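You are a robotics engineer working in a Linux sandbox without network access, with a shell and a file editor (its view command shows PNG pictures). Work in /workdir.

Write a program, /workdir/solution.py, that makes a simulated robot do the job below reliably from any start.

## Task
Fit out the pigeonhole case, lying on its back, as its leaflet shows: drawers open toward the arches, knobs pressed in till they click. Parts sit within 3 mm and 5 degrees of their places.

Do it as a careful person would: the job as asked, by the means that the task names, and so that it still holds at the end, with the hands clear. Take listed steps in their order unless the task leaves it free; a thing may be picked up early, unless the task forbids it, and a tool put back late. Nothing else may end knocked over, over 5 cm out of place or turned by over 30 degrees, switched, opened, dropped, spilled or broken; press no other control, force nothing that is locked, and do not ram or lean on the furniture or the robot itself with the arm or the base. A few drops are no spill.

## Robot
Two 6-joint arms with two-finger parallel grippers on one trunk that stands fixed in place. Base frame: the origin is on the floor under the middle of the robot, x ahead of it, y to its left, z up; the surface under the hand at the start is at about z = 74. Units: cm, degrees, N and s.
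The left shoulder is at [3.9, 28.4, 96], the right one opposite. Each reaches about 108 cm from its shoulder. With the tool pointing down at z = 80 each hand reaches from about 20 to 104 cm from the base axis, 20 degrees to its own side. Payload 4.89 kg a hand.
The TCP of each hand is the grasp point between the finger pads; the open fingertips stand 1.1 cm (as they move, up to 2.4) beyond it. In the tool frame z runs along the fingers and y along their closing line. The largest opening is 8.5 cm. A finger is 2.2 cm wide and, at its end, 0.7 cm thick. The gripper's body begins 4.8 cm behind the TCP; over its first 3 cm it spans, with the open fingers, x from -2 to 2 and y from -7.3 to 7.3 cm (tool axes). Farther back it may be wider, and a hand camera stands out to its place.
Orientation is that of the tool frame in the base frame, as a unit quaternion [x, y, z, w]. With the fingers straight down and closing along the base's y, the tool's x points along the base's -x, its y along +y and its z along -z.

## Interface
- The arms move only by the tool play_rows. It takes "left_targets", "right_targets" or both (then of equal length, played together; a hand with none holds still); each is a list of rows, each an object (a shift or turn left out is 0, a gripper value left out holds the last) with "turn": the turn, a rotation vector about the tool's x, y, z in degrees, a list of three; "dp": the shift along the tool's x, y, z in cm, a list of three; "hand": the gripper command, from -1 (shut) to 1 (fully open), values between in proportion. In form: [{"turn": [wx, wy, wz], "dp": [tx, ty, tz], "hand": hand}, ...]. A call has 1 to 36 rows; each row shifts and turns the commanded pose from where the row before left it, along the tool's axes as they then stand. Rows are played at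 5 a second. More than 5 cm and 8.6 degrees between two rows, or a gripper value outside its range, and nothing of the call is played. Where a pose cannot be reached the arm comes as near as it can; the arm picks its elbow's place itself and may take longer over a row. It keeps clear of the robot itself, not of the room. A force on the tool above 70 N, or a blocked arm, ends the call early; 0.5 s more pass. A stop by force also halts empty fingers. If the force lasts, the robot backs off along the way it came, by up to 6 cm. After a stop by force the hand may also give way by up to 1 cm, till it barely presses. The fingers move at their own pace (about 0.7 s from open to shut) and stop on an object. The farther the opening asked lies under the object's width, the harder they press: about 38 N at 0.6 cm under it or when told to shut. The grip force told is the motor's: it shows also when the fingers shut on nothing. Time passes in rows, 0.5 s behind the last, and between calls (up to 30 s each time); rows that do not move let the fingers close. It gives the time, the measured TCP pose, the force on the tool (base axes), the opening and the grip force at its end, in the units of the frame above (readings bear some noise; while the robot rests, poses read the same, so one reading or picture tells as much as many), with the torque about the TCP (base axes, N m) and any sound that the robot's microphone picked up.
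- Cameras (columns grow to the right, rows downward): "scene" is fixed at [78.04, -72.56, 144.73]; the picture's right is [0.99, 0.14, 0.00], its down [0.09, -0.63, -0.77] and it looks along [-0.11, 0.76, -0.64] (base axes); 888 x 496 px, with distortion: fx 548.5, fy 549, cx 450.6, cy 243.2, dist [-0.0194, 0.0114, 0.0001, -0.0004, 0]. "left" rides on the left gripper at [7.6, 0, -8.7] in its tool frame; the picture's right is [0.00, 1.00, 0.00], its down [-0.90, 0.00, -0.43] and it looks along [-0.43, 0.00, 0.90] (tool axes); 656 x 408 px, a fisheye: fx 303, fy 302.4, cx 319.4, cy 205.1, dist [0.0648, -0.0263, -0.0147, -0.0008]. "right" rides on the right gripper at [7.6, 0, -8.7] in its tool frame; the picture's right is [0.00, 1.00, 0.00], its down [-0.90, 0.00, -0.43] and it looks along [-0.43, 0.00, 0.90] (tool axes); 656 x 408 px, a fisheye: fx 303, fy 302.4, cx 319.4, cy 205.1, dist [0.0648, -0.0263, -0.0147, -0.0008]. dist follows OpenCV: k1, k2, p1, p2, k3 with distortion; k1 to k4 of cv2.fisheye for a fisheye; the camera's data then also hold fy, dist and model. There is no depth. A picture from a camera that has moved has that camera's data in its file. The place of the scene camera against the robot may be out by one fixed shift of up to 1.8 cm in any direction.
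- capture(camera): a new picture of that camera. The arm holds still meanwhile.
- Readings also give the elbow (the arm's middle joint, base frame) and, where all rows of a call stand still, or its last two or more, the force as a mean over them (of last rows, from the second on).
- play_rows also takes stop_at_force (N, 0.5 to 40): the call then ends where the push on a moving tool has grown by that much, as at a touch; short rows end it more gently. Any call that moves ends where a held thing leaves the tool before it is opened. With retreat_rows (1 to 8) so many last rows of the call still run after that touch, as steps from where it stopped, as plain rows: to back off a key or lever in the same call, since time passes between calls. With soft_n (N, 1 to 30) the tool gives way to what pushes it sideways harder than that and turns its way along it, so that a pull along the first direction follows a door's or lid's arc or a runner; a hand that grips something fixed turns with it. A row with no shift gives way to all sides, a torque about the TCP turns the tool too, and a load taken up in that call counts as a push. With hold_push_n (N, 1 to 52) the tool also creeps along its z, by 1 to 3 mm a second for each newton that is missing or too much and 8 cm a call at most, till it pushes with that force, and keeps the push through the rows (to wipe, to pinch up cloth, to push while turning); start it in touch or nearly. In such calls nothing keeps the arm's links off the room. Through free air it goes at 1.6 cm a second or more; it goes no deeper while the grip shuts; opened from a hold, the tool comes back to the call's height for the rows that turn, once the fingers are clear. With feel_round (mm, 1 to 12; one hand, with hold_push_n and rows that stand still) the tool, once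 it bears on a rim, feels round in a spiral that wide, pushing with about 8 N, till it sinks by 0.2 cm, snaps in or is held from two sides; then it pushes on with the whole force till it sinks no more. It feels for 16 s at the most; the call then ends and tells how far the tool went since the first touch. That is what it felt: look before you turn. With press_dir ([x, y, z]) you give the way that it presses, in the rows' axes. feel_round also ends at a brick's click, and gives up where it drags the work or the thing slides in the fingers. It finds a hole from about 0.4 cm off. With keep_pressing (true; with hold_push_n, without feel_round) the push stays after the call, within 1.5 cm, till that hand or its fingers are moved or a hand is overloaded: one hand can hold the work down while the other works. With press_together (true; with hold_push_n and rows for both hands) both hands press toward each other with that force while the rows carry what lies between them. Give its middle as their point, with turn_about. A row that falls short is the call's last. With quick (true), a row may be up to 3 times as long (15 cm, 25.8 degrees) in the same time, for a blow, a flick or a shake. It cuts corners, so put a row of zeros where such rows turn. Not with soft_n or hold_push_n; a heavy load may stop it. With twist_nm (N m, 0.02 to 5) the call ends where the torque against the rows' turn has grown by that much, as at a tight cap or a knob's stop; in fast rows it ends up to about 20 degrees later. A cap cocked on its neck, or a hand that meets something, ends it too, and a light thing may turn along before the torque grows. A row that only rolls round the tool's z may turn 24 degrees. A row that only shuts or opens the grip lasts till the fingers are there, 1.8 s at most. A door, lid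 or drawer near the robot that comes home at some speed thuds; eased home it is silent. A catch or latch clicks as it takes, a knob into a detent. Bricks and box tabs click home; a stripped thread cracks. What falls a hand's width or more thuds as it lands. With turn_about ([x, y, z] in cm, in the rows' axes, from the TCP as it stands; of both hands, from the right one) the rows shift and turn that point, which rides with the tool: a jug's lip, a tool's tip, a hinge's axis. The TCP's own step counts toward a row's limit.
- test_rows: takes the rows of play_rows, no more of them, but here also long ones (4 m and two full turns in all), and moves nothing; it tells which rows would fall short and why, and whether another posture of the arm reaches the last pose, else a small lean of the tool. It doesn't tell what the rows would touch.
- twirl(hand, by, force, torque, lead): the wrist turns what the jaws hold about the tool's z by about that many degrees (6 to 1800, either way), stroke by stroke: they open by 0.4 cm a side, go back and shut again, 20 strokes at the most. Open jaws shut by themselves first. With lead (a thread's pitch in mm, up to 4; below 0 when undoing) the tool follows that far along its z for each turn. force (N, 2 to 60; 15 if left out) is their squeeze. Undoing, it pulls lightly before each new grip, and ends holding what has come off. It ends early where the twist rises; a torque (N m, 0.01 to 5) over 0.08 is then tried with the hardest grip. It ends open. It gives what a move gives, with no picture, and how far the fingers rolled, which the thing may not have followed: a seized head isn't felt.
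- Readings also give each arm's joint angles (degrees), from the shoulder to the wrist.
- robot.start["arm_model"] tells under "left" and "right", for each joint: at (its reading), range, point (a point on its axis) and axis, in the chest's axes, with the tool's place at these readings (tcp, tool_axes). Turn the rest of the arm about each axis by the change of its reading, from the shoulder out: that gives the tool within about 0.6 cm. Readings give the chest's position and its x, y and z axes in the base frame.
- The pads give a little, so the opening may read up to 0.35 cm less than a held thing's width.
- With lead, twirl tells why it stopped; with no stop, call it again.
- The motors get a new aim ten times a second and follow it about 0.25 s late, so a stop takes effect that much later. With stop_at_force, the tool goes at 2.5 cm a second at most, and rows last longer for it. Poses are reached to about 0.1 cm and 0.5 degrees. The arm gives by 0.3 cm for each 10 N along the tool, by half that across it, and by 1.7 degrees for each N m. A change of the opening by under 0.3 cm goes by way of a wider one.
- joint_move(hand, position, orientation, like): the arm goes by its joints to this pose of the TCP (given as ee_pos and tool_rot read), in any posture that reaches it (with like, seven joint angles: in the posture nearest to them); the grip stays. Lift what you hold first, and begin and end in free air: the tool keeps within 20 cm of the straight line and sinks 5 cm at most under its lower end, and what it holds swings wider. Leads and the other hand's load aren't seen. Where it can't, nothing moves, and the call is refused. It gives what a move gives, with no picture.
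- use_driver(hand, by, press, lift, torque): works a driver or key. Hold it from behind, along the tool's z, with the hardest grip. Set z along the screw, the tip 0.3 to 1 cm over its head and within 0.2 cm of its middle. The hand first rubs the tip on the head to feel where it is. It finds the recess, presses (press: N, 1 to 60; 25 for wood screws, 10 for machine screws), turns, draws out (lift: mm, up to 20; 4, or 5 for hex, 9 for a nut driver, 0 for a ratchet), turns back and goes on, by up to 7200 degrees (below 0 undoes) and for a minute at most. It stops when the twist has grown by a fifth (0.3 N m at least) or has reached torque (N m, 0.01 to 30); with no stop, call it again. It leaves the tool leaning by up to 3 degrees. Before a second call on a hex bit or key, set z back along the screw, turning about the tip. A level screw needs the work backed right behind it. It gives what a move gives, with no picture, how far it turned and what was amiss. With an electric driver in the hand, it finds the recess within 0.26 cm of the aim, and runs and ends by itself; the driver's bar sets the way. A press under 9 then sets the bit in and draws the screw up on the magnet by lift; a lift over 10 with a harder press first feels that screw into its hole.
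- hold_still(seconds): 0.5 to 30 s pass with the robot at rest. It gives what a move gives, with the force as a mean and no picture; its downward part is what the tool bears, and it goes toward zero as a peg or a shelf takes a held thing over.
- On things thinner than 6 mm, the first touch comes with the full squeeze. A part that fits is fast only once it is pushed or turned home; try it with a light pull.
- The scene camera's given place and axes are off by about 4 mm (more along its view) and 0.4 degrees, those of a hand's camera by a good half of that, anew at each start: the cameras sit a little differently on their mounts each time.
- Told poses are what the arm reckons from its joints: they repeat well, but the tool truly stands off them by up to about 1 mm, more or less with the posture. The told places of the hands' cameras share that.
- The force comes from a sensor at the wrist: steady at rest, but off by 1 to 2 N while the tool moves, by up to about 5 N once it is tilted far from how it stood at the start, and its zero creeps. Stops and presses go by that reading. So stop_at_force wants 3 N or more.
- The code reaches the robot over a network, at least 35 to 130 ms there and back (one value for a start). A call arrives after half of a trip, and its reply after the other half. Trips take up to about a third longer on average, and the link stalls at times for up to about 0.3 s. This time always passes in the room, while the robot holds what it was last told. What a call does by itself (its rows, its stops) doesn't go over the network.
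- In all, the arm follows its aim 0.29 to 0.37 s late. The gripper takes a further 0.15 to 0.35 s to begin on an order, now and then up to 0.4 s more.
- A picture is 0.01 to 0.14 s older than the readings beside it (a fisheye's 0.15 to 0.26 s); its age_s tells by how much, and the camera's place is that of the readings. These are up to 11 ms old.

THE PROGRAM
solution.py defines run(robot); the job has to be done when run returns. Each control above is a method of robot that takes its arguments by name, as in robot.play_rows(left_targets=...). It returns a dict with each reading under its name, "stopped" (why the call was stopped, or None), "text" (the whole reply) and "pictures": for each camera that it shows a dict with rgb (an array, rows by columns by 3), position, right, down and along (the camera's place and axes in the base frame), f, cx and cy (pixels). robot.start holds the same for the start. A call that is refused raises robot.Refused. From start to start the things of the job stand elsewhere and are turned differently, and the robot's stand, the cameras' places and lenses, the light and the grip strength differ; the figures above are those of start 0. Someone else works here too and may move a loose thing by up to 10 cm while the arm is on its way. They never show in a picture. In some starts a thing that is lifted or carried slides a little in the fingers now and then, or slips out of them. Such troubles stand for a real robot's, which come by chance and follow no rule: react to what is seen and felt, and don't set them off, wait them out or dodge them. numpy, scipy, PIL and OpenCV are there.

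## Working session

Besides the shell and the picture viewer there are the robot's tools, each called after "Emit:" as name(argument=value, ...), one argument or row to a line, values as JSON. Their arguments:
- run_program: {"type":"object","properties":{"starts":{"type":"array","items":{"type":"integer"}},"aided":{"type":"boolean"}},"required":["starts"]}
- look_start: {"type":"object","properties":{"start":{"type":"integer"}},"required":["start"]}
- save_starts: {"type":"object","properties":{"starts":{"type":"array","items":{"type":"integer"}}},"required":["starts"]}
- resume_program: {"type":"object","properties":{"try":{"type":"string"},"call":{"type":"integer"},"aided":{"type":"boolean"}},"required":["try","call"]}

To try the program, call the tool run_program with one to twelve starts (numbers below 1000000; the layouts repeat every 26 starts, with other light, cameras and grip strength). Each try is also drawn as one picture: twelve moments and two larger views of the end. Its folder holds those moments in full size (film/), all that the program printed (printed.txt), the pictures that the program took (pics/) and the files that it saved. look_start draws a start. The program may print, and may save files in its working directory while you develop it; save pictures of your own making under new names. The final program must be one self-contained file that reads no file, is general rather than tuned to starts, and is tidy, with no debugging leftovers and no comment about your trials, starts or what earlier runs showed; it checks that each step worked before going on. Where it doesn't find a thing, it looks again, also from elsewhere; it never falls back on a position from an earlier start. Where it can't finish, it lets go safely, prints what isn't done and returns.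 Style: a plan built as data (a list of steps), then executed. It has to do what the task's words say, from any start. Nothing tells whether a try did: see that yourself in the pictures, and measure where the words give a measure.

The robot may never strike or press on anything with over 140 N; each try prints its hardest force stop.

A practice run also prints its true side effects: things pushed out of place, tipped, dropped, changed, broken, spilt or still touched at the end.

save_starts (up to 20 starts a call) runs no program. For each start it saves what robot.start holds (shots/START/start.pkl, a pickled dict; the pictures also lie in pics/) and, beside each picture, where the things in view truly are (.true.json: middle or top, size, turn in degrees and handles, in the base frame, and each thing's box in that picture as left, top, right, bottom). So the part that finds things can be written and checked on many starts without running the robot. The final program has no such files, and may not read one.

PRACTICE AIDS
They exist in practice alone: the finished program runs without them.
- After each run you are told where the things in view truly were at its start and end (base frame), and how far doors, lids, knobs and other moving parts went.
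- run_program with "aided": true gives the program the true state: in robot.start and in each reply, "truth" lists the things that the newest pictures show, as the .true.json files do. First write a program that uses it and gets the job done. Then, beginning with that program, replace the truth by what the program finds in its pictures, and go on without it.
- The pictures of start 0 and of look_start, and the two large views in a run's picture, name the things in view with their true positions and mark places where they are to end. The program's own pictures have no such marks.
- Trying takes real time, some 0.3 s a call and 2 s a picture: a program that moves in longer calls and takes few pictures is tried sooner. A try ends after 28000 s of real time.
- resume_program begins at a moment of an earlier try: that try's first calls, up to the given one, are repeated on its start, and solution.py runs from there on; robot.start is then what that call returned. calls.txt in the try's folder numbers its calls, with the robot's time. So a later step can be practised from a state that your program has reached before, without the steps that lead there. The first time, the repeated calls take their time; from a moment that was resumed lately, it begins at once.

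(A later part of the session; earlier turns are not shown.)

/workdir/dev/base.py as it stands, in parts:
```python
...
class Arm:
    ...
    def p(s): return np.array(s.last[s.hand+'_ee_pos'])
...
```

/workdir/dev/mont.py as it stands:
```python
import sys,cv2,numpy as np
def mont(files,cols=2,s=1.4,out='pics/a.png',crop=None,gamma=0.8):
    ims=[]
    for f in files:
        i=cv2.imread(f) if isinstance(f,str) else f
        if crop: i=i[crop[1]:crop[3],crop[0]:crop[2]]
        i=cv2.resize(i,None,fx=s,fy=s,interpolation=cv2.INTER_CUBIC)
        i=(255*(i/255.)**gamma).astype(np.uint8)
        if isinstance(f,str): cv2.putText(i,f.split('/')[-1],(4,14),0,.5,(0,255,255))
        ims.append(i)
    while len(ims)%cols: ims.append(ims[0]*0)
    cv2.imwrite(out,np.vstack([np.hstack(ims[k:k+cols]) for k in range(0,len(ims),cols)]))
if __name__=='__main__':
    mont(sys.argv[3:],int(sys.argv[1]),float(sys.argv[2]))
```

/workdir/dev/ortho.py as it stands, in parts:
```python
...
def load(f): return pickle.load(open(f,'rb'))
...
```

View /workdir/pics/a.png

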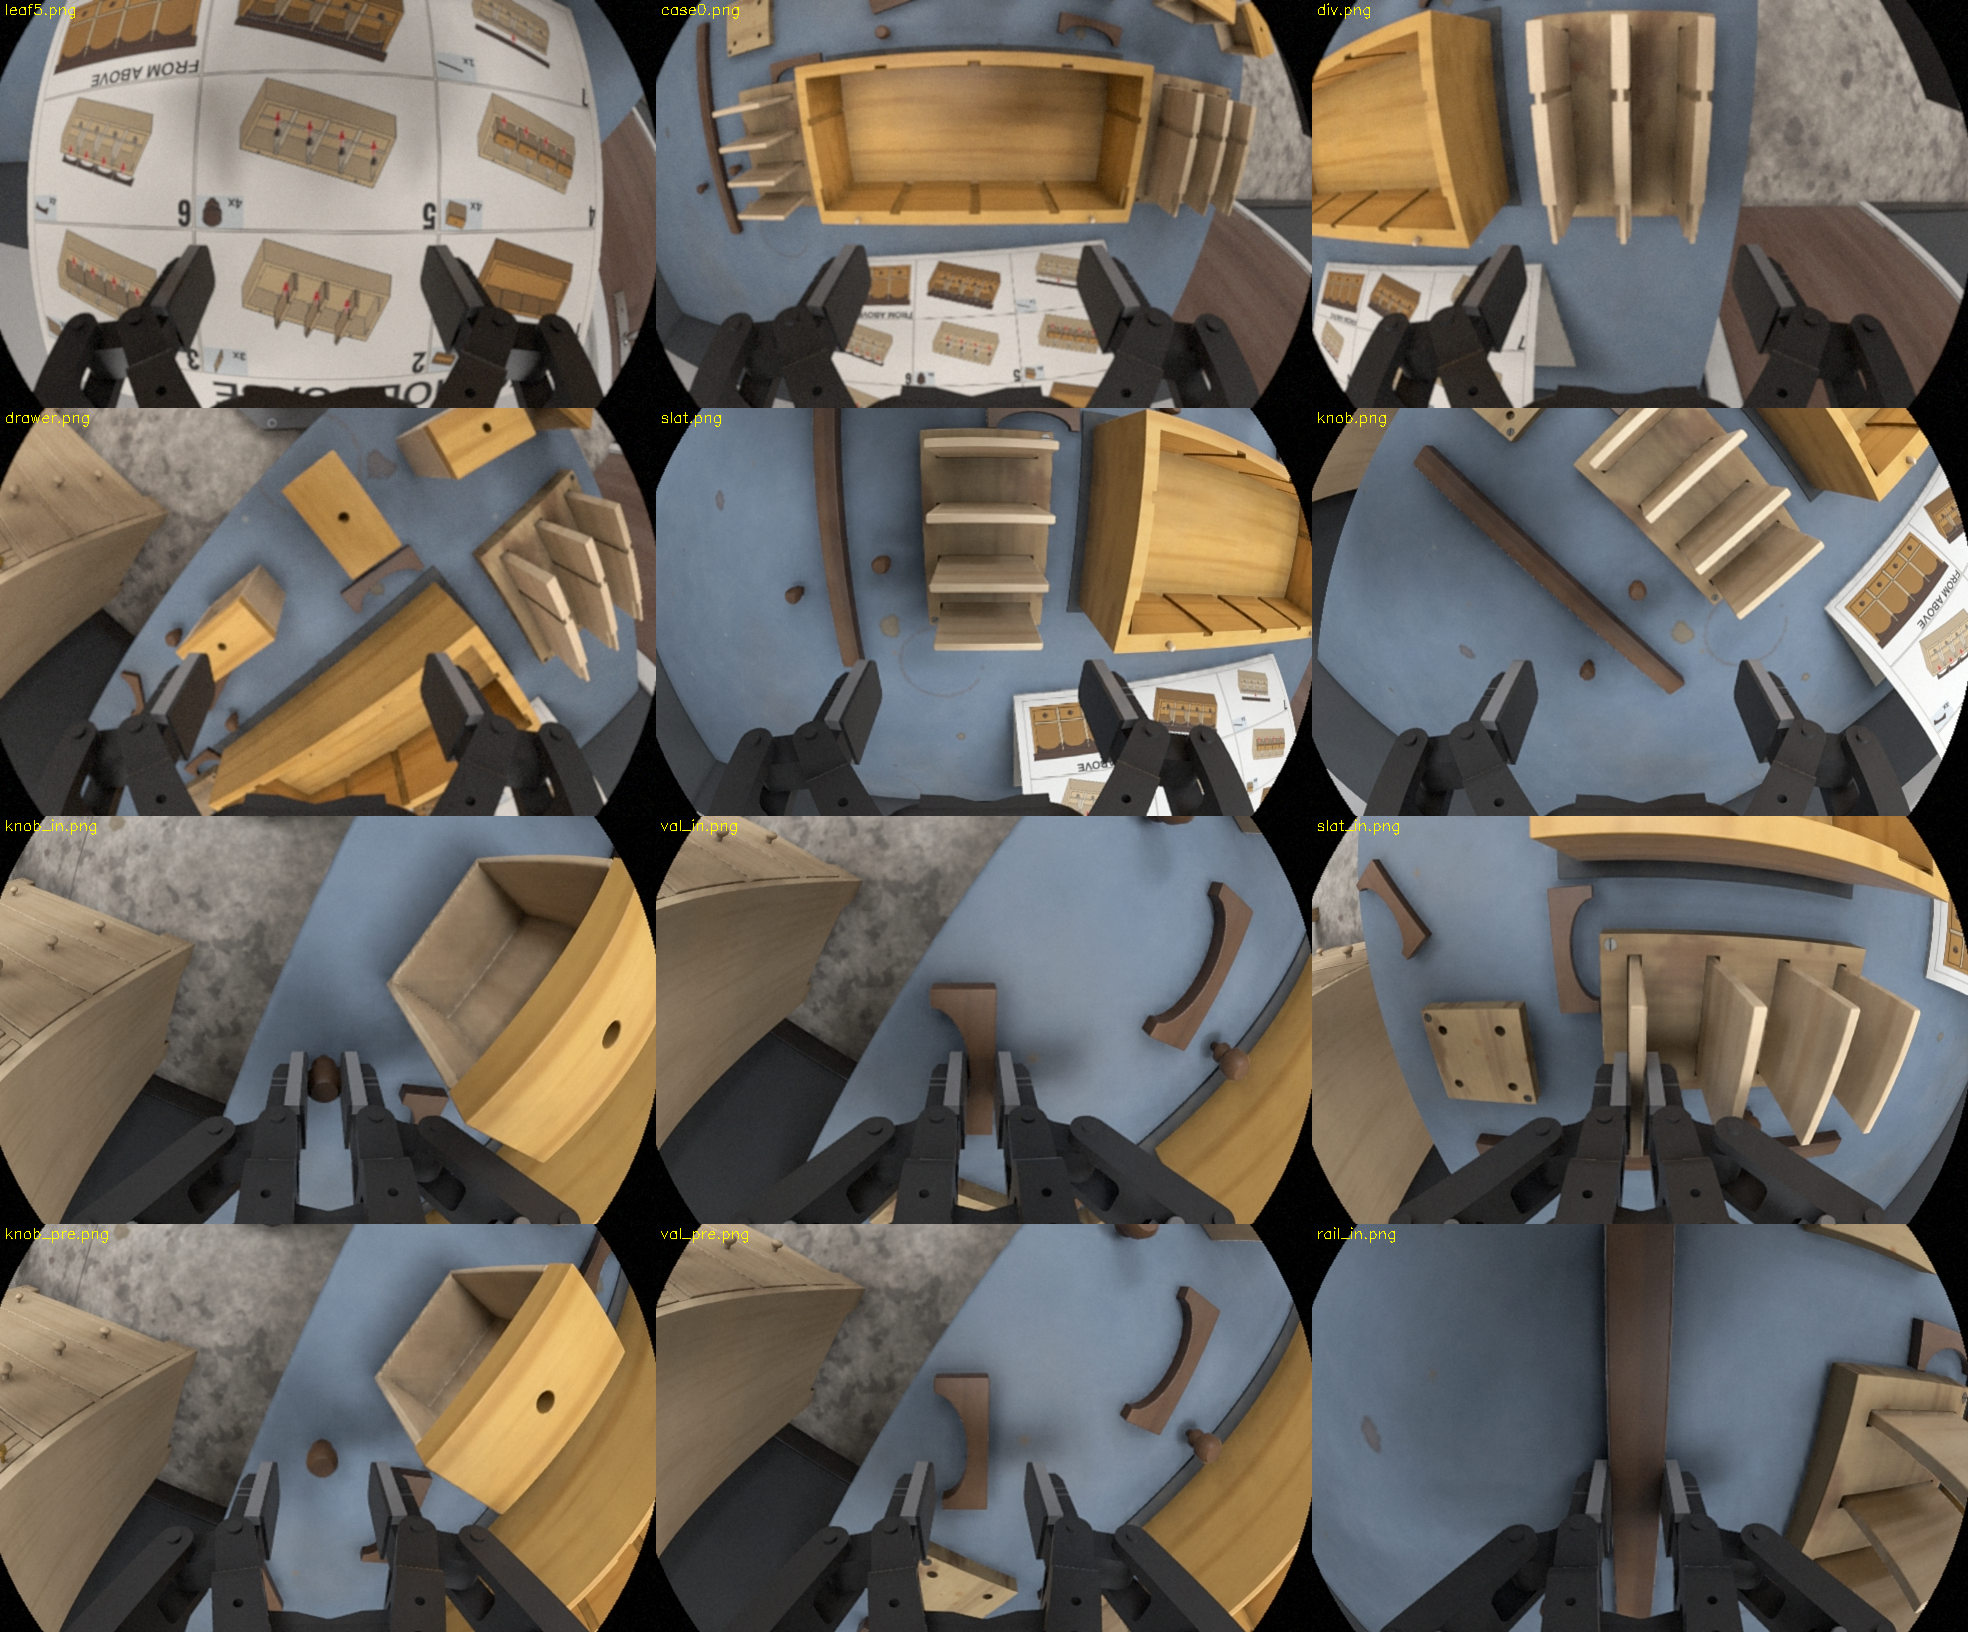

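```bash
cd /workdir; for i in 0 1 6 7 14 18 19 24 10; do cp shots/$i/pics/000_right.png pics/r$i.png; done; python3 dev/mont.py 3 0.9 pics/r{0,1,6,7,14,18,19,24,10}.png; python3 -c "
import pickle
s=pickle.load(open('shots/0/start.pkl','rb'))
print(s.keys()); print({k:(v if k!='rgb' else 0) for k,v in s['pictures']['left'].items()})"
```

```text
dict_keys(['stopped', 'text', 'time', 'left_ee_pos', 'left_tool_rot', 'left_ft_force', 'left_wrist_torque', 'left_grip_width', 'left_grasp_force', 'left_joint angles', 'left_elbow', 'right_ee_pos', 'right_tool_rot', 'right_ft_force', 'right_wrist_torque', 'right_grip_width', 'right_grasp_force', 'right_joint angles', 'right_elbow', 'chest position', 'chest axes', 'pictures', 'arm_model'])
{'position': array([ 53.77,  19.87, 113.36]), 'right': array([-8.e-04,  1.e+00, -2.e-04]), 'down': array([9.029e-01, 8.000e-04, 4.299e-01]), 'along': array([ 4.299e-01,  2.000e-04, -9.029e-01]), 'f': 303.0, 'cx': 319.4, 'cy': 205.1, 'fy': 302.4, 'dist': array([ 0.0648, -0.0263, -0.0147, -0.0008]), 'model': 'fisheye', 'age_s': 0.172, 'rgb': 0}
```

View /workdir/pics/a.png

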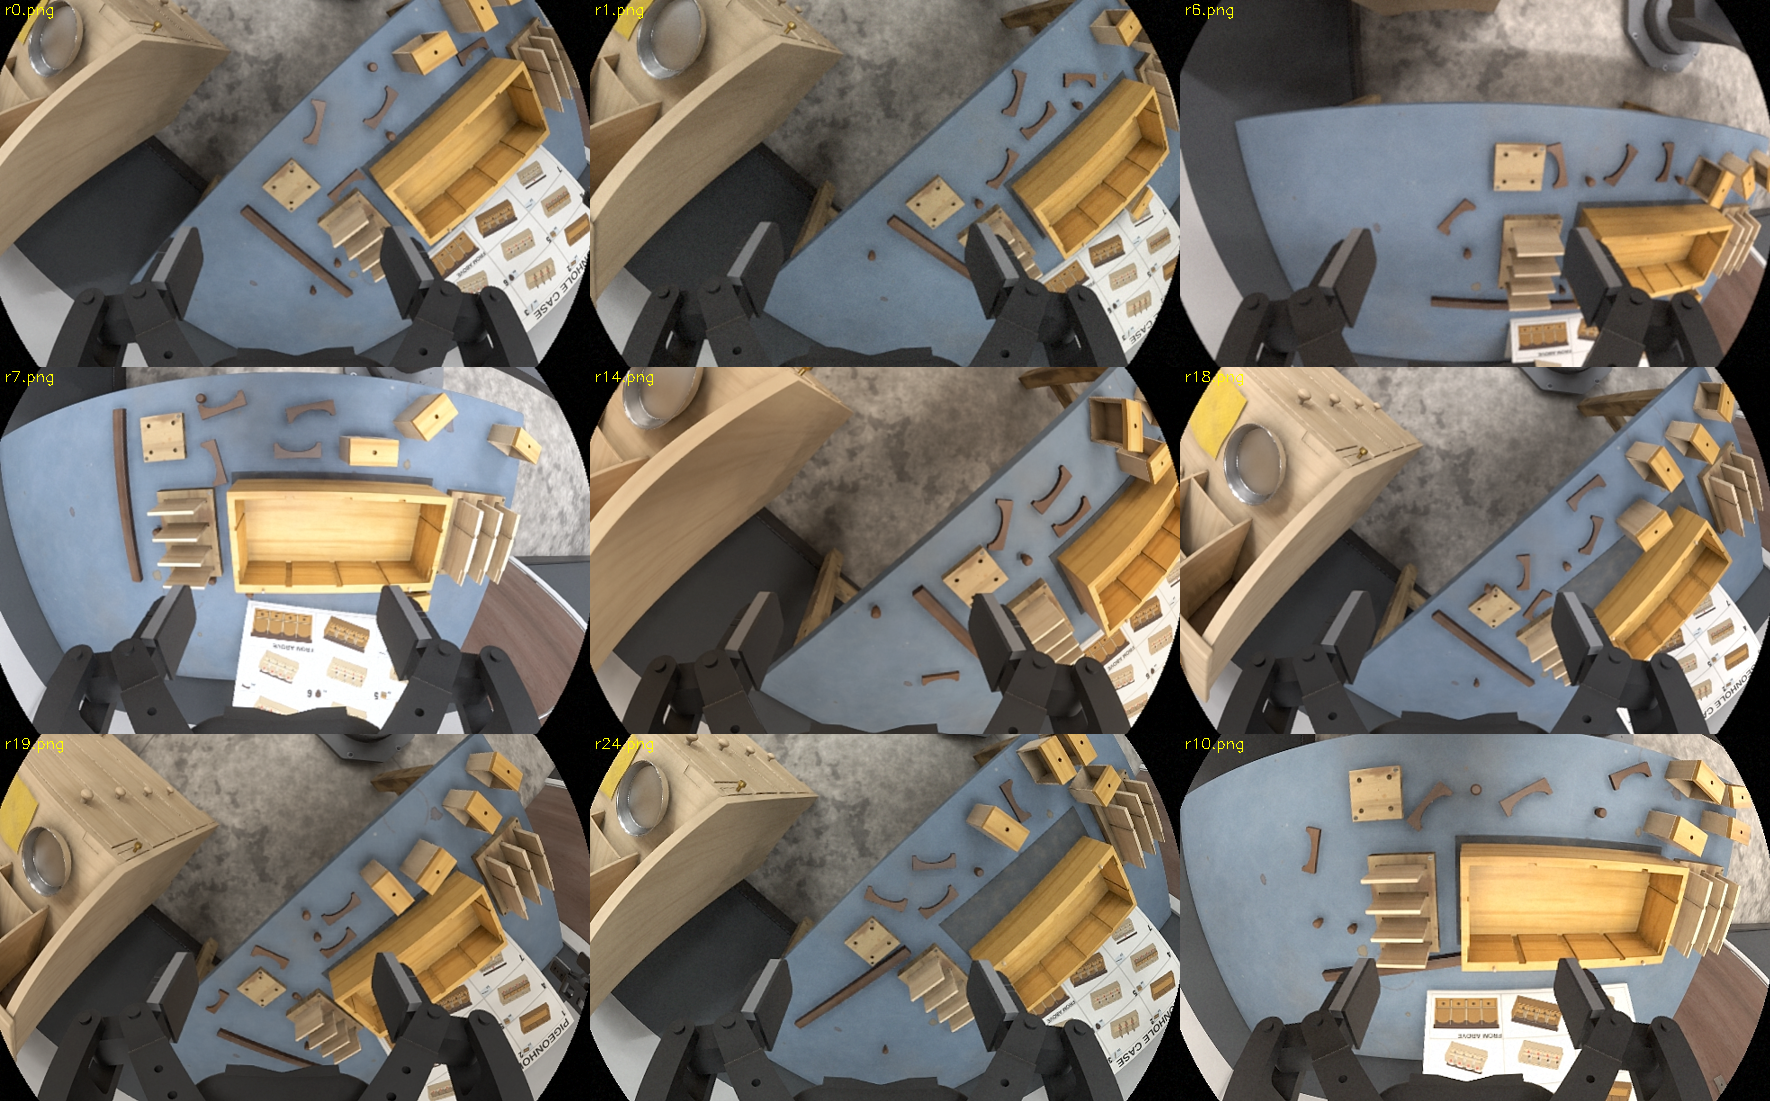

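```bash
mkdir -p /workdir/src && cd /workdir && cat > src/00_head.py <<'EOF'
"""Fits out the pigeonhole case as its leaflet shows.

The hand cameras find the case and the parts.  A list of steps, one for each part in
the leaflet's order, is then worked through: choose a grasp that suits both ends of the
way, pick the part, measure it in the fingers, feel it into its place and check it.
Lengths are in cm, angles in degrees, forces in N; poses are 4 x 4 matrices.
"""
import functools
import itertools
from dataclasses import dataclass, field

import cv2
import numpy as np
from scipy.optimize import least_squares
from scipy.spatial.transform import Rotation

TABLE = 74.0


class Trouble(Exception):
    """Something did not go as planned."""


EOF
cat > src/10_geometry.py <<'EOF'
# ---------------------------------------------------------------------------- geometry

def shift(x=0.0, y=0.0, z=0.0):
    pose = np.eye(4)
    pose[:3, 3] = x, y, z
    return pose


def turn(x=0.0, y=0.0, z=0.0):
    pose = np.eye(4)
    pose[:3, :3] = cv2.Rodrigues(np.radians([x, y, z]).astype(float))[0]
    return pose


def inverse(pose):
    return np.linalg.inv(pose)


def moved(pose, points):
    return np.asarray(points, float) @ pose[:3, :3].T + pose[:3, 3]


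def as_step(pose):
    """A pose as six numbers: its shift and its rotation vector."""
    return np.r_[pose[:3, 3], np.degrees(Rotation.from_matrix(pose[:3, :3]).as_rotvec())]


def as_pose(step):
    return shift(*step[:3]) @ turn(*step[3:])


def heading(pose):
    return np.degrees(np.arctan2(pose[1, 0], pose[0, 0]))


def distance(a, b):
    return np.linalg.norm(a[:3, 3] - b[:3, 3])


def unit(vectors):
    return vectors / (np.linalg.norm(vectors, axis=-1, keepdims=True) + 1e-12)


def line(start, goal, pace=3.0, spin=6.0):
    """Poses on the straight way to the goal, at most `pace` and `spin` apart."""
    step = as_step(inverse(start) @ goal)
    count = int(np.ceil(max(np.linalg.norm(step[:3]) / pace, np.linalg.norm(step[3:]) / spin, 1)))
    return [start @ as_pose(step * (k + 1) / count) for k in range(count)]


def box(x, y, z):
    """A box, given by its three spans, as the matrix that maps the cube [-1, 1] onto it."""
    low, high = np.array([x, y, z], float).T
    return shift(*(low + high) / 2) @ np.diag([*abs(high - low) / 2, 1])


def stack(*groups):
    return np.concatenate([np.reshape(group, (-1, 4, 4)) for group in (*groups, [])])


def gaps(movers, others, far=6.0):
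    """For each of the first boxes, how far it is at least from all others (up to `far`)."""
    least = np.full(len(movers), far)
    size_a, size_b = (np.linalg.norm(b[:, :3, :3], axis=1) for b in (movers, others))
    span_a, span_b = (abs(b[:, :3, :3]).sum(2) for b in (movers, others))
    apart = abs(others[None, :, :3, 3] - movers[:, None, :3, 3]) - span_a[:, None] - span_b
    i, j = np.nonzero(apart.max(2) < far)
    a, b = movers[i, :3, :3].swapaxes(1, 2), others[j, :3, :3].swapaxes(1, 2)
    dirs_a, dirs_b = a / size_a[i, :, None], b / size_b[j, :, None]
    crossed = unit(np.cross(dirs_a[:, :, None], dirs_b[:, None]).reshape(-1, 9, 3))
    axes = np.concatenate([dirs_a, dirs_b, crossed], 1)
    between = (others[j, :3, 3] - movers[i, :3, 3])[:, None]
    along = abs(axes @ np.concatenate([between, a, b], 1).swapaxes(1, 2))
    room = np.where(abs(axes).sum(2) > 0.9, along[..., 0] - along[..., 1:].sum(2), -far)
    np.minimum.at(least, i, room.max(1))
    return least


def hidden(eye, points, boxes):
    """Which points lie behind one of the boxes, seen from the eye."""
    covered = np.zeros(len(points), bool)
    for into in np.linalg.inv(boxes):
        start = moved(into, eye)
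        way = moved(into, points) - start + 1e-12
        first, second = (-1 - start) / way, (1 - start) / way
        enter, leave = np.minimum(first, second).max(1), np.maximum(first, second).min(1)
        covered |= (enter < leave) & (enter < 1) & (leave > 0)
    return covered


EOF
cat > src/20_arm.py <<'EOF'
# ------------------------------------------------------------------------------- robot

UPPER_ARM, FOREARM, WRIST_SIDE, WRIST_LINK, HAND_LENGTH = 42.5, 39.2, 13.4, 10.0, 24.2
JOINT_LOW = np.array([-150, -60, 12, -75, 25, -171])
JOINT_HIGH = np.array([150, 105, 152, 40, 155, 171])
WIDE_OPEN = 8.5


def down(x, y, z, yaw=0.0, lean=0.0):
    """The fingers point down, the camera looks toward `yaw`; `lean` tips them that way."""
    return shift(x, y, z) @ turn(z=yaw) @ turn(y=180 - lean)


def fingertip(opening):
    """How far the fingertips stand beyond the tool point."""
    return np.sqrt(5.7 ** 2 - (opening / 2 - 0.6) ** 2) - 3.268


@functools.lru_cache(maxsize=None)
def hand_boxes(opening):
    """The gripper in the tool frame: two fingertips, two fingers, links, body, camera."""
    half, end = opening / 2, fingertip(opening)
    elbow = np.array([half + 3.1, end - 4.1])
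    knuckle = np.array([6.2 + 0.07 * opening, -5.8 - 0.3 * opening])
    dy, dz = knuckle - elbow
    link = (shift(0, *elbow) @ turn(x=np.degrees(np.arctan2(dz, dy)))
            @ box((-2, 2), (0, np.hypot(dy, dz)), (-2, 0)))
    side = stack(box((-1.1, 1.1), (half, half + 0.8), (end - 0.7, end)),
                 box((-1.1, 1.1), (half, half + 1.25), (end - 3.8, end - 0.7)),
                 box((-2, 2), (half, half + 3.1), (-8.5, end - 3.8)), link)
    return stack(np.stack([side, np.diag([1, -1, 1, 1]) @ side], 1),
                 box((-2, 2), (-3.9, 3.9), (-8.5, -4.8)),
                 box((-3.8, 3.8), (-3.8, 3.8), (-HAND_LENGTH - 5, -8.3)),
                 box((-5.7, 10.3), (-2, 2), (-11.8, -7.9)))


class Arm:
    """One arm with its gripper and camera."""

    def __init__(self, robot, name):
        self.robot, self.name = robot, name
        self.side = 1 if name == "left" else -1
        self.base = np.array(robot.start["chest position"]) + [6.0, 42.0 * self.side, 0.0]
        self.read(robot.start)
        self.mount = inverse(self.pose) @ View.told_pose(robot.start["pictures"][name])
        self.rest = down(self.base[0] + 30, self.base[1] + 4 * self.side, TABLE + 44)

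    def read(self, reply):
        self.reply = reply
        self.pose = shift(*reply[self.name + "_ee_pos"])
        self.pose[:3, :3] = Rotation.from_quat(reply[self.name + "_tool_rot"]).as_matrix()
        self.opening = reply[self.name + "_grip_width"]
        self.force = np.array(reply[self.name + "_ft_force"])

    def joints(self, pose):
        """Swing, shoulder, elbow, pitch, side tilt and roll for a pose; None if out of reach."""
        x, _, z, point = pose[:3].T
        wrist = point - HAND_LENGTH * z - self.base
        radius = np.hypot(*wrist[:2])
        if radius <= WRIST_SIDE:
            return None
        swing = np.arctan2(wrist[1], wrist[0]) + np.arcsin(WRIST_SIDE * self.side / radius)
        out = np.array([np.cos(swing), np.sin(swing), 0])
        pitch = np.arctan2(-z @ out, -z[2])
        tilt = np.arccos(self.side * (z[0] * out[1] - z[1] * out[0]))
        link = np.cos(pitch) * out - [0, 0, np.sin(pitch)]
        ahead, up = (wrist - WRIST_LINK * link) @ out, (wrist - WRIST_LINK * link)[2]
        bend = (ahead ** 2 + up ** 2 - UPPER_ARM ** 2 - FOREARM ** 2) / (2 * UPPER_ARM * FOREARM)
        if abs(bend) > 1:
            return None
        elbow = np.arccos(bend)
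        shoulder = np.arctan2(ahead, up) - np.arctan2(FOREARM * np.sin(elbow),
                                                      UPPER_ARM + FOREARM * bend)
        roll = np.arctan2(link @ pose[:3, 1], -link @ x)
        return np.degrees([swing, shoulder, elbow, pitch, tilt, roll])

    def reaches(self, pose):
        joints = self.joints(pose)
        return joints is not None and bool(np.all((joints > JOINT_LOW) & (joints < JOINT_HIGH)))

    def frames(self, joints):
        """The frames of the forearm's end, the wrist and the tool."""
        swing, shoulder, elbow, pitch, tilt, roll = joints
        forearm = (shift(*self.base) @ turn(z=swing) @ turn(y=shoulder) @ shift(z=UPPER_ARM)
                   @ turn(y=elbow) @ shift(z=FOREARM))
        wrist = forearm @ turn(y=pitch - shoulder - elbow) @ shift(y=-WRIST_SIDE * self.side)
        tool = (wrist @ shift(WRIST_LINK) @ turn(x=self.side * (tilt - 90)) @ turn(y=180)
                @ turn(z=roll) @ shift(z=HAND_LENGTH))
        return forearm, wrist, tool

    def link_boxes(self, pose):
        forearm, wrist, _ = self.frames(self.joints(pose))
        return stack(forearm @ box((-4.5, 4.5), (-5.5, 5.5), (-FOREARM, 4.5)),
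                     wrist @ box((-5.5, WRIST_LINK), (-4.5, 4.5), (-4.5, 4.5)),
                     wrist @ box((-4.5, 4.5), (0, WRIST_SIDE * self.side), (-4.5, 4.5)))

    def boxes(self, pose, opening):
        return stack(pose @ hand_boxes(round(opening, 1)), self.link_boxes(pose))

    def swept(self, start, goal):
        """Poses one row apart on the joints' straight way, slow at both ends."""
        first, last = self.joints(start), self.joints(goal)
        fine = [self.frames(first + (last - first) * t)[2] for t in np.linspace(0, 1, 9)]
        steps = np.array([as_step(inverse(a) @ b) for a, b in zip(fine, fine[1:])])
        count = 8 * max(np.linalg.norm(steps[:, :3], axis=1).max() / 3.2,
                        np.linalg.norm(steps[:, 3:], axis=1).max() / 6.0)
        count = int(np.ceil(count)) + 1
        even = np.arange(1, count + 1) / count
        eased = even - 0.25 * np.sin(2 * np.pi * even) / (2 * np.pi)
        return [self.frames(first + (last - first) * t)[2] for t in eased]

    def play(self, poses, opening=None, **options):
        """Moves through the poses; returns why it stopped early, if it did."""
        steps = [as_step(inverse(a) @ b) for a, b in zip([self.pose, *poses], poses)]
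        rows = [{"dp": step[:3].tolist(), "turn": step[3:].tolist()} for step in steps]
        if opening is not None:
            rows[0]["hand"] = float(np.clip(2 * opening / WIDE_OPEN - 1, -1, 1))
        for first in range(0, len(rows), 36):
            self.read(self.robot.play_rows(**{self.name + "_targets": rows[first:first + 36]},
                                           **options))
            if self.reply["stopped"]:
                break
        return self.reply["stopped"]

    def move(self, goal, pace=3.0, **options):
        return self.play(line(self.pose, goal, pace), **options)

    def settle(self, goal, within=0.05, tries=4):
        """Takes out what friction in the joints has left of the way to the goal."""
        for _ in range(tries):
            left = as_step(inverse(self.pose) @ goal)
            if max(np.linalg.norm(left[:3]), np.linalg.norm(left[3:]) / 4) < within:
                break
            self.move(goal)

    def grip(self, opening):
        self.play([self.pose], opening)

    def wait(self, seconds=0.5):
        self.read(self.robot.hold_still(seconds=seconds))

    def look(self):
        self.wait()
        return View(self.robot.capture(camera=self.name)["pictures"][self.name], self)


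EOF
cat > dev/lib.py <<'EOF'
"""dev: load the src files into one namespace"""
import glob,pickle,sys,os,time
import numpy as np
np.set_printoptions(precision=2,suppress=True,linewidth=170)
for _f in sorted(glob.glob('/workdir/src/*.py')):
    exec(compile(open(_f).read(),_f,'exec'))
class FakeRobot:
    def __init__(s,start): s.start=start
def load(f): return pickle.load(open(f,'rb'))
def start_of(n): return load(f'/workdir/shots/{n}/start.pkl')
EOF
cat > dev/t1.py <<'EOF'
exec(open('/workdir/dev/lib.py').read())
class View:
    @staticmethod
    def told_pose(p):
        T=shift(*p['position']);T[:3,:3]=np.array([p['right'],p['down'],p['along']]).T;return T
r=FakeRobot(start_of(0))
for n in('left','right'):
    a=Arm(r,n);j=a.joints(a.pose);print(j,r.start[n+'_joint angles'],as_step(inverse(a.pose)@a.frames(j)[2]));print(a.mount)
    print('rest',a.joints(a.rest))
    for k in range(3):
        T=down(60,10,90,np.random.uniform(-150,150),20)@turn(x=10);j=a.joints(T);print(j,as_step(inverse(T)@a.frames(j)[2]))
t=time.time()
for k in range(100): a.joints(T)
print(time.time()-t);t=time.time()
for k in range(100): B=a.boxes(T,3.0)
print(time.time()-t);t=time.time()
O=stack(*[shift(50+3*k,10,78)@turn(z=20*k)@box((-3,3),(-2,2),(-4,4)) for k in range(25)])
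for k in range(100): g=gaps(B,O)
print(time.time()-t,g)
print(gaps(stack(box((0,1),(0,1),(0,1))),stack(shift(3,0,0)@turn(z=45)@box((-1,1),(-1,1),(0,1)))))
print(gaps(stack(box((0,1),(0,1),(0,1))),stack(shift(30,0,0)@turn(z=45)@box((-1,1),(-1,1),(0,1)))))
EOF
python3 dev/t1.py
```

```text
[-8.85 13.33 89.06 -0.11 90.02 -8.74] [8.8, 13.3, 0.0, 89.0, 102.4, 90.0, 8.7] [-0. -0. -0.  0. -0. -0.]
[[ 0.   -0.9  -0.43  7.59]
 [ 1.    0.    0.    0.03]
 [ 0.   -0.43  0.9  -8.62]
 [ 0.    0.    0.    1.  ]]
rest [ 33.87 -29.55 105.93  -0.    90.    33.87]
[-11.9   29.74  87.35  15.43  73.75 109.1 ] [ 0.  0.  0.  0.  0. -0.]
[-21.71  21.42 111.49 -20.6   98.66 -47.34] [ 0.  0.  0. -0. -0.  0.]
[ -26.78   27.37   95.86   -0.76  112.26 -113.5 ] [ 0.  0.  0.  0.  0. -0.]
[ 8.69  9.97 82.74  0.   90.    8.69] [8.7, 10.0, 0.0, 82.7, 92.6, 90.0, 8.7] [ 0. -0.  0. -0. -0. -0.]
[[ 0.   -0.9  -0.43  7.65]
 [ 1.    0.    0.   -0.09]
 [ 0.   -0.43  0.9  -8.7 ]
 [ 0.    0.    0.    1.  ]]
rest [-33.87 -29.55 105.93  -0.    90.   -33.87]
[ 40.5   40.26  75.36  -5.26 111.67  50.49] [ 0.  0.  0.  0. -0.  0.]
[ 40.62  43.79  66.68   3.26 112.04  73.13] [ 0.  0.  0.  0.  0. -0.]
[ 33.97  33.61  91.93 -22.24  91.07 -22.89] [-0.  0. -0. -0.  0. -0.]
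0.00356292724609375
0.027720928192138672
0.017063140869140625 [5.06 5.68 5.64 6.   6.   6.   6.   6.   6.   6.   6.   6.   6.   6.  ]
[0.59]
[6.]
```

```bash
cd /workdir && cat > src/30_view.py <<'EOF'
# ---------------------------------------------------------------------------- pictures

class View:
    """A picture of a hand's camera, with the hand's pose at that moment."""

    def __init__(self, picture, arm):
        self.arm, self.hand, self.opening = arm, arm.pose, arm.opening
        self.focal = np.array([picture["f"], picture["fy"]])
        self.centre = np.array([picture["cx"], picture["cy"]])
        self.lens = np.array(picture["dist"], float)
        self.rgb = np.asarray(picture["rgb"])

    @staticmethod
    def told_pose(picture):
        pose = shift(*picture["position"])
        pose[:3, :3] = np.array([picture["right"], picture["down"], picture["along"]]).T
        return pose

    @property
    def pose(self):
        return self.hand @ self.arm.mount

    @property
    def eye(self):
        return self.pose[:3, 3]

    def project(self, points):
        local = moved(inverse(self.pose), points)
        radius = np.hypot(local[..., 0], local[..., 1]) + 1e-9
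        angle = np.minimum(np.arctan2(radius, local[..., 2]), 1.25)
        bent = angle * np.polyval([*self.lens[::-1], 1], angle ** 2)
        return local[..., :2] * (bent / radius)[..., None] * self.focal + self.centre

    def rays(self, pixels):
        """Unit directions, in the camera's frame, through the given pixels."""
        flat = (np.asarray(pixels, float) - self.centre) / self.focal
        bent = np.linalg.norm(flat, axis=-1, keepdims=True) + 1e-9
        table = np.linspace(0, 1.15, 200)
        angle = np.interp(bent, table * np.polyval([*self.lens[::-1], 1], table ** 2), table)
        return np.concatenate([flat / bent * np.sin(angle), np.cos(angle)], -1)

    @functools.cached_property
    def smooth(self):
        return cv2.GaussianBlur(self.rgb.astype(np.float32), (0, 0), 0.7)

    @functools.cached_property
    def usable(self):
        """1 where the picture shows the room, 0 on the gripper and outside the lens."""
        height, width = self.rgb.shape[:2]
        pixels = np.mgrid[1.5:width:4, 1.5:height:4].T
        rays = self.rays(pixels.reshape(-1, 2))
        mount = self.arm.mount
        free = ~hidden(mount[:3, 3], moved(mount, 30 * rays), hand_boxes(round(self.opening, 1))[:9])
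        free = (free & (rays[:, 2] > 0.53)).reshape(pixels.shape[:2]).astype(np.float32)
        return cv2.resize(cv2.erode(free, np.ones((3, 3))), (width, height))

    @functools.cached_property
    def tones(self):
        """For each pixel: how warm, how green and how light it is."""
        red, green, blue = cv2.split(np.log(self.smooth + 4))
        return cv2.merge([red - blue, green - (red + blue) / 2, (red + green + blue) / 3])


def sample(image, pixels):
    pixels = np.asarray(pixels, np.float32)
    return cv2.remap(image, pixels[..., 0], pixels[..., 1], cv2.INTER_LINEAR)


class Grid:
    """A level raster, square to the base, round a centre."""

    def __init__(self, centre, reach, cell):
        self.cell = cell
        counts = np.ceil(np.broadcast_to(reach, 2) / cell).astype(int)
        self.origin = np.array(centre[:2], float) - counts * cell
        self.xy = self.origin + cell * np.mgrid[:2 * counts[0] + 1, :2 * counts[1] + 1].T
        self.shape = self.xy.shape[:2]

    def points(self, z):
        return np.dstack([self.xy, np.full(self.shape, z)])


def ramp(values, low, high):
    return np.clip((values - low) / (high - low), 0, 1)


EOF
cat > dev/t2.py <<'EOF'
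exec(open('/workdir/dev/lib.py').read())
import json
def truth(n):
    out={}
    for c in('scene','left','right'):
        for t in json.load(open(f'/workdir/shots/{n}/pics/000_{c}.true.json'))['things']: out[(t['name'],tuple(t['centre']))]=t
    return list(out.values())
def kernel(grid,yaw,fn,R):
    n=int(R/grid.cell)+1;xy=np.mgrid[-n:n+1,-n:n+1].T*grid.cell
    loc=xy@turn(z=yaw)[:2,:2]
    return fn(loc[...,0],loc[...,1]).astype(np.float32)
ims=[]
for n in range(26):
    r=FakeRobot(start_of(n));A=[Arm(r,k) for k in('left','right')];V=[View(r.start['pictures'][a.name],a) for a in A]
    g=Grid((60,-15),(40,70),1.0);num=0;den=0.2
    for v in V:
        uv=v.project(g.points(79.));w=sample(v.usable,uv);t=v.tones
        o=sample(ramp(t[...,0],.4,.6)*ramp(t[...,1],.03,.08),uv)
        num=num+w*(2*o-1);den=den+w
    m=(num/den).astype(np.float32)
    best=(-9,)
    for yaw in range(0,180,5):
        k=kernel(g,yaw,lambda x,y:((abs(x)<17)&(abs(y)<8.4))*1.,20);k/=k.sum()
        k2=kernel(g,yaw,lambda x,y:((abs(x)<23)&(abs(y)<14.4))*1.-((abs(x)<19)&(abs(y)<10.4)),28);k2/=k2.sum()
        s=cv2.filter2D(m,-1,k)-.5*cv2.filter2D(m,-1,k2);i=np.unravel_index(s.argmax(),s.shape)
        best=max(best,(s[i],*g.xy[i],yaw))
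    c=[t for t in truth(n) if 'case' in t['name']][0]
    print(n,np.array(best),np.array(best[1:3])-c['centre'][:2],(best[3]-c['yaw']+90)%180-90)
    ims.append(np.uint8(127+127*m))
cv2.imwrite('/workdir/pics/a.png',cv2.resize(np.vstack([np.hstack(ims[:13]),np.hstack(ims[13:])]),None,fx=1.7,fy=1.7))
cv2.imwrite('/workdir/pics/b.png',V[0].rgb[...,::-1]*(.5+.5*V[0].usable[...,None])+60*(1-V[0].usable[...,None]))
EOF
time python3 dev/t2.py
```

```text
0 [  1.1  65.   14.  135. ] [0.1 1.1] 0.0
1 [  1.09  71.     6.   130.  ] [-1.   0.2] -5.0
2 [  1.01  68.    23.   130.  ] [-0.4 -0.5] -5.0
3 [  1.08  68.    10.   125.  ] [0.1 0.3] -1.0
4 [  0.89  73.    11.   155.  ] [-1.6 -1. ] 1.0
5 [  1.15  64.     7.   130.  ] [0.1 1.4] -4.0
6 [  0.96  61.   -45.    90.  ] [1.  6.8] 0.0
7 [  1.09  51.   -36.    85.  ] [1.  0.8] -5.0
8 [  1.  69.  22. 125.] [0.  0.9] 0.0
9 [  0.99  68.    16.   130.  ] [-0.4 -0.4] -5.0
10 [  1.15  51.   -32.    90.  ] [ 1.  -0.2] 0.0
11 [  1.09  73.    10.   120.  ] [ 0.3 -0.1] -2.0
12 [  1.11  69.    10.   130.  ] [0.6 0.7] -5.0
13 [  1.21  56.   -31.    90.  ] [1.  0.8] 0.0
14 [  1.08  72.     7.   130.  ] [0.  1.2] -5.0
15 [  1.04  68.     2.   135.  ] [-0.4 -0.3] 0.0
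16 [  0.99  69.    21.   115.  ] [-0.7 -0.5] -4.0
17 [  1.12  69.    13.   110.  ] [ 1.1 -2.3] -2.0
18 [  0.94  70.     2.   145.  ] [ 0.3 -0.7] -4.0
19 [  0.96  69.    -5.   130.  ] [ 0.7 -0.3] -3.0
20 [  0.99  73.    18.   145.  ] [-1.   0.1] 1.0
21 [  1.04  70.    20.   125.  ] [ 0.5 -0.5] 2.0
22 [  0.89  73.     8.   125.  ] [-0.3 -0.8] 0.0
23 [  1.07  68.     9.   130.  ] [-0.4 -0.3] -5.0
24 [  0.97  72.     1.   130.  ] [-0.8  1. ] -10.0
25 [  1.25  51.   -37.    90.  ] [0.5 0.8] 0.0[ WARN:0@5.002] global loadsave.cpp:1063 imwrite_ Unsupported depth image for selected encoder is fallbacked to CV_8U.

real	0m5.385s
user	0m4.943s
sys	0m0.274s
```

View /workdir/pics/b.png

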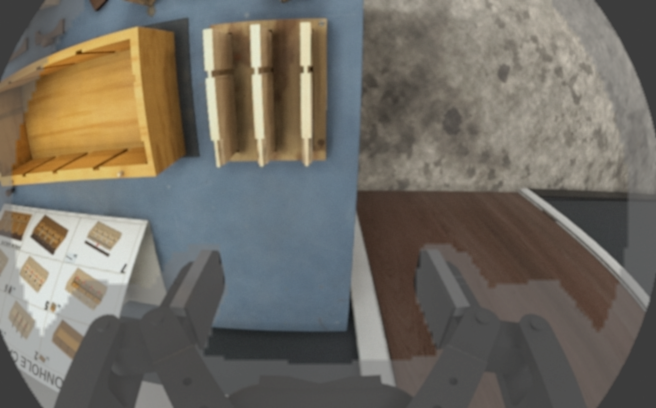

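```bash
cd /workdir && sed -i 's/JOINT_HIGH = np.array(\[150, 105, 152, 40, 155, 171\])/JOINT_HIGH = np.array([150, 105, 157, 40, 155, 171])/' src/20_arm.py && cat > dev/collect.py <<'EOF'

def kernel(grid,yaw,fn,R):
    n=int(R/grid.cell)+1;xy=np.mgrid[-n:n+1,-n:n+1].T*grid.cell
    loc=xy@turn(z=yaw)[:2,:2]
    return fn(loc[...,0],loc[...,1]).astype(np.float32)
def rough_case(V):
    g=Grid((60,-15),(40,70),1.0);num=0;den=0.2
    for v in V:
        uv=v.project(g.points(79.));w=sample(v.usable,uv);t=v.tones
        o=sample(ramp(t[...,0],.4,.6)*ramp(t[...,1],.03,.08),uv)
        num=num+w*(2*o-1);den=den+w
    m=(num/den).astype(np.float32)
    best=(-9,)
    for yaw in range(0,180,5):
        k=kernel(g,yaw,lambda x,y:((abs(x)<17)&(abs(y)<8.4))*1.,20);k/=k.sum()
        k2=kernel(g,yaw,lambda x,y:((abs(x)<23)&(abs(y)<14.4))*1.-((abs(x)<19)&(abs(y)<10.4)),28);k2/=k2.sum()
        s=cv2.filter2D(m,-1,k)-.5*cv2.filter2D(m,-1,k2);i=np.unravel_index(s.argmax(),s.shape)
        best=max(best,(s[i],*g.xy[i],yaw))
    return best
import pickle,time
def run(robot):
    arms=[Arm(robot,k) for k in('left','right')]
    V=[View(robot.start['pictures'][a.name],a) for a in arms]
    log=[];truth={}
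    def keep(v,tag):
        log.append(dict(tag=tag,arm=v.arm.name,hand=v.hand,opening=v.opening,rgb=v.rgb,mount=v.arm.mount))
    for v in V: keep(v,'start')
    def raised(a,T,h):
        T=shift(z=max(0,h-T[2,3]))@T
        for k in range(20):
            if a.reaches(T): break
            T=shift(*2*unit(a.base[:2]-T[:2,3]))@T
        return T
    def go(a,T):
        s=a.play(a.swept(a.pose,T))
        e=as_step(inverse(a.pose)@T)
        if s or np.linalg.norm(e[:3])>.6: print('short',a.name,T[:3,3],e.round(2),s,a.reply['text'][:600])
    for a in arms:
        go(a,raised(a,a.pose,112));go(a,a.rest)
    _,cx,cy,cyaw=rough_case(V)
    def look_pose(a,x,y,yaws,h=105.5):
        for lean in(0,15,30):
            for yaw in yaws:
                T=down(0,0,h,yaw,lean);C=T@a.mount
                d=C[:3,:3]@unit(np.array([0,-.24,1]))
                hit=C[:3,3]+d*(78-C[2,3])/d[2]
                T=shift(x-hit[0],y-hit[1])@T
                if a.reaches(T): return T
    def bearing(a,x,y): return np.degrees(np.arctan2(y-a.base[1],x-a.base[0]))
    near=lambda x,y:sorted(arms,key=lambda a:np.hypot(x-a.base[0],y-a.base[1]))
    main=near(cx,cy)[0]
    for a in near(cx,cy)[::-1]:
        if np.hypot(cx-a.base[0],cy-a.base[1])>100 or (a is not main and cy<-25): continue
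        for d in((-110,-20,70,150) if a is main else (-50,0,50)):
            T=look_pose(a,cx,cy,[bearing(a,cx,cy)+d])
            if T is None: continue
            go(a,T);V.append(a.look());keep(V[-1],'case')
        if a is not main: go(a,a.rest)
    g=Grid((cx,cy),60,2.0);num=0;den=.3
    for v in V:
        uv=v.project(g.points(TABLE));w=sample(v.usable,uv)
        num=num+w*(sample(v.tones,uv)[...,0]<-.06)
        den=den+w
    blue=cv2.morphologyEx(np.uint8(num/den>.55),cv2.MORPH_OPEN,np.ones((2,2)))
    n,lab,st,_=cv2.connectedComponentsWithStats(blue)
    pts=g.xy[np.isin(lab,[k for k in range(1,n) if st[k,4]>15])].astype(np.float32)
    hull=cv2.convexHull(pts)
    cells=np.array([p for p in g.xy.reshape(-1,2) if cv2.pointPolygonTest(hull,tuple(p),True)>5 and np.hypot(p[0]-cx,p[1]-cy)<44 and min(np.hypot(*(p-a.base[:2])) for a in arms)<102])
    spots=[np.array([cx,cy])]
    while True:
        d=np.linalg.norm(cells[:,None]-np.array(spots),axis=2).min(1)
        if d.max()<15: break
        spots.append(cells[d.argmax()])
    spots=sorted(spots[1:],key=lambda p:(near(*p)[0] is not main,np.arctan2(p[1]-cy,p[0]-cx)))
    print(np.array(spots).round().tolist())
    cur=main
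    for k,p in enumerate(spots):
        a=near(*p)[0]
        if a is not cur: go(cur,cur.rest);cur=a
        b=bearing(a,*p)
        T=look_pose(a,*p,[b+d for d in((0,40,-40) if k%2 else (60,-60,0))])
        if T is None: print('none',p);continue
        go(a,T);V.append(a.look());keep(V[-1],'survey')
    for d in log:
        d['rgb']=cv2.imencode('.png',d['rgb'])[1]
    pickle.dump(dict(log=log,hull=hull),open('survey.pkl','wb'))
    print('time',cur.reply['time'],len(V))
EOF
cat src/*.py dev/collect.py > solution.py
```

```text
(no output)
```

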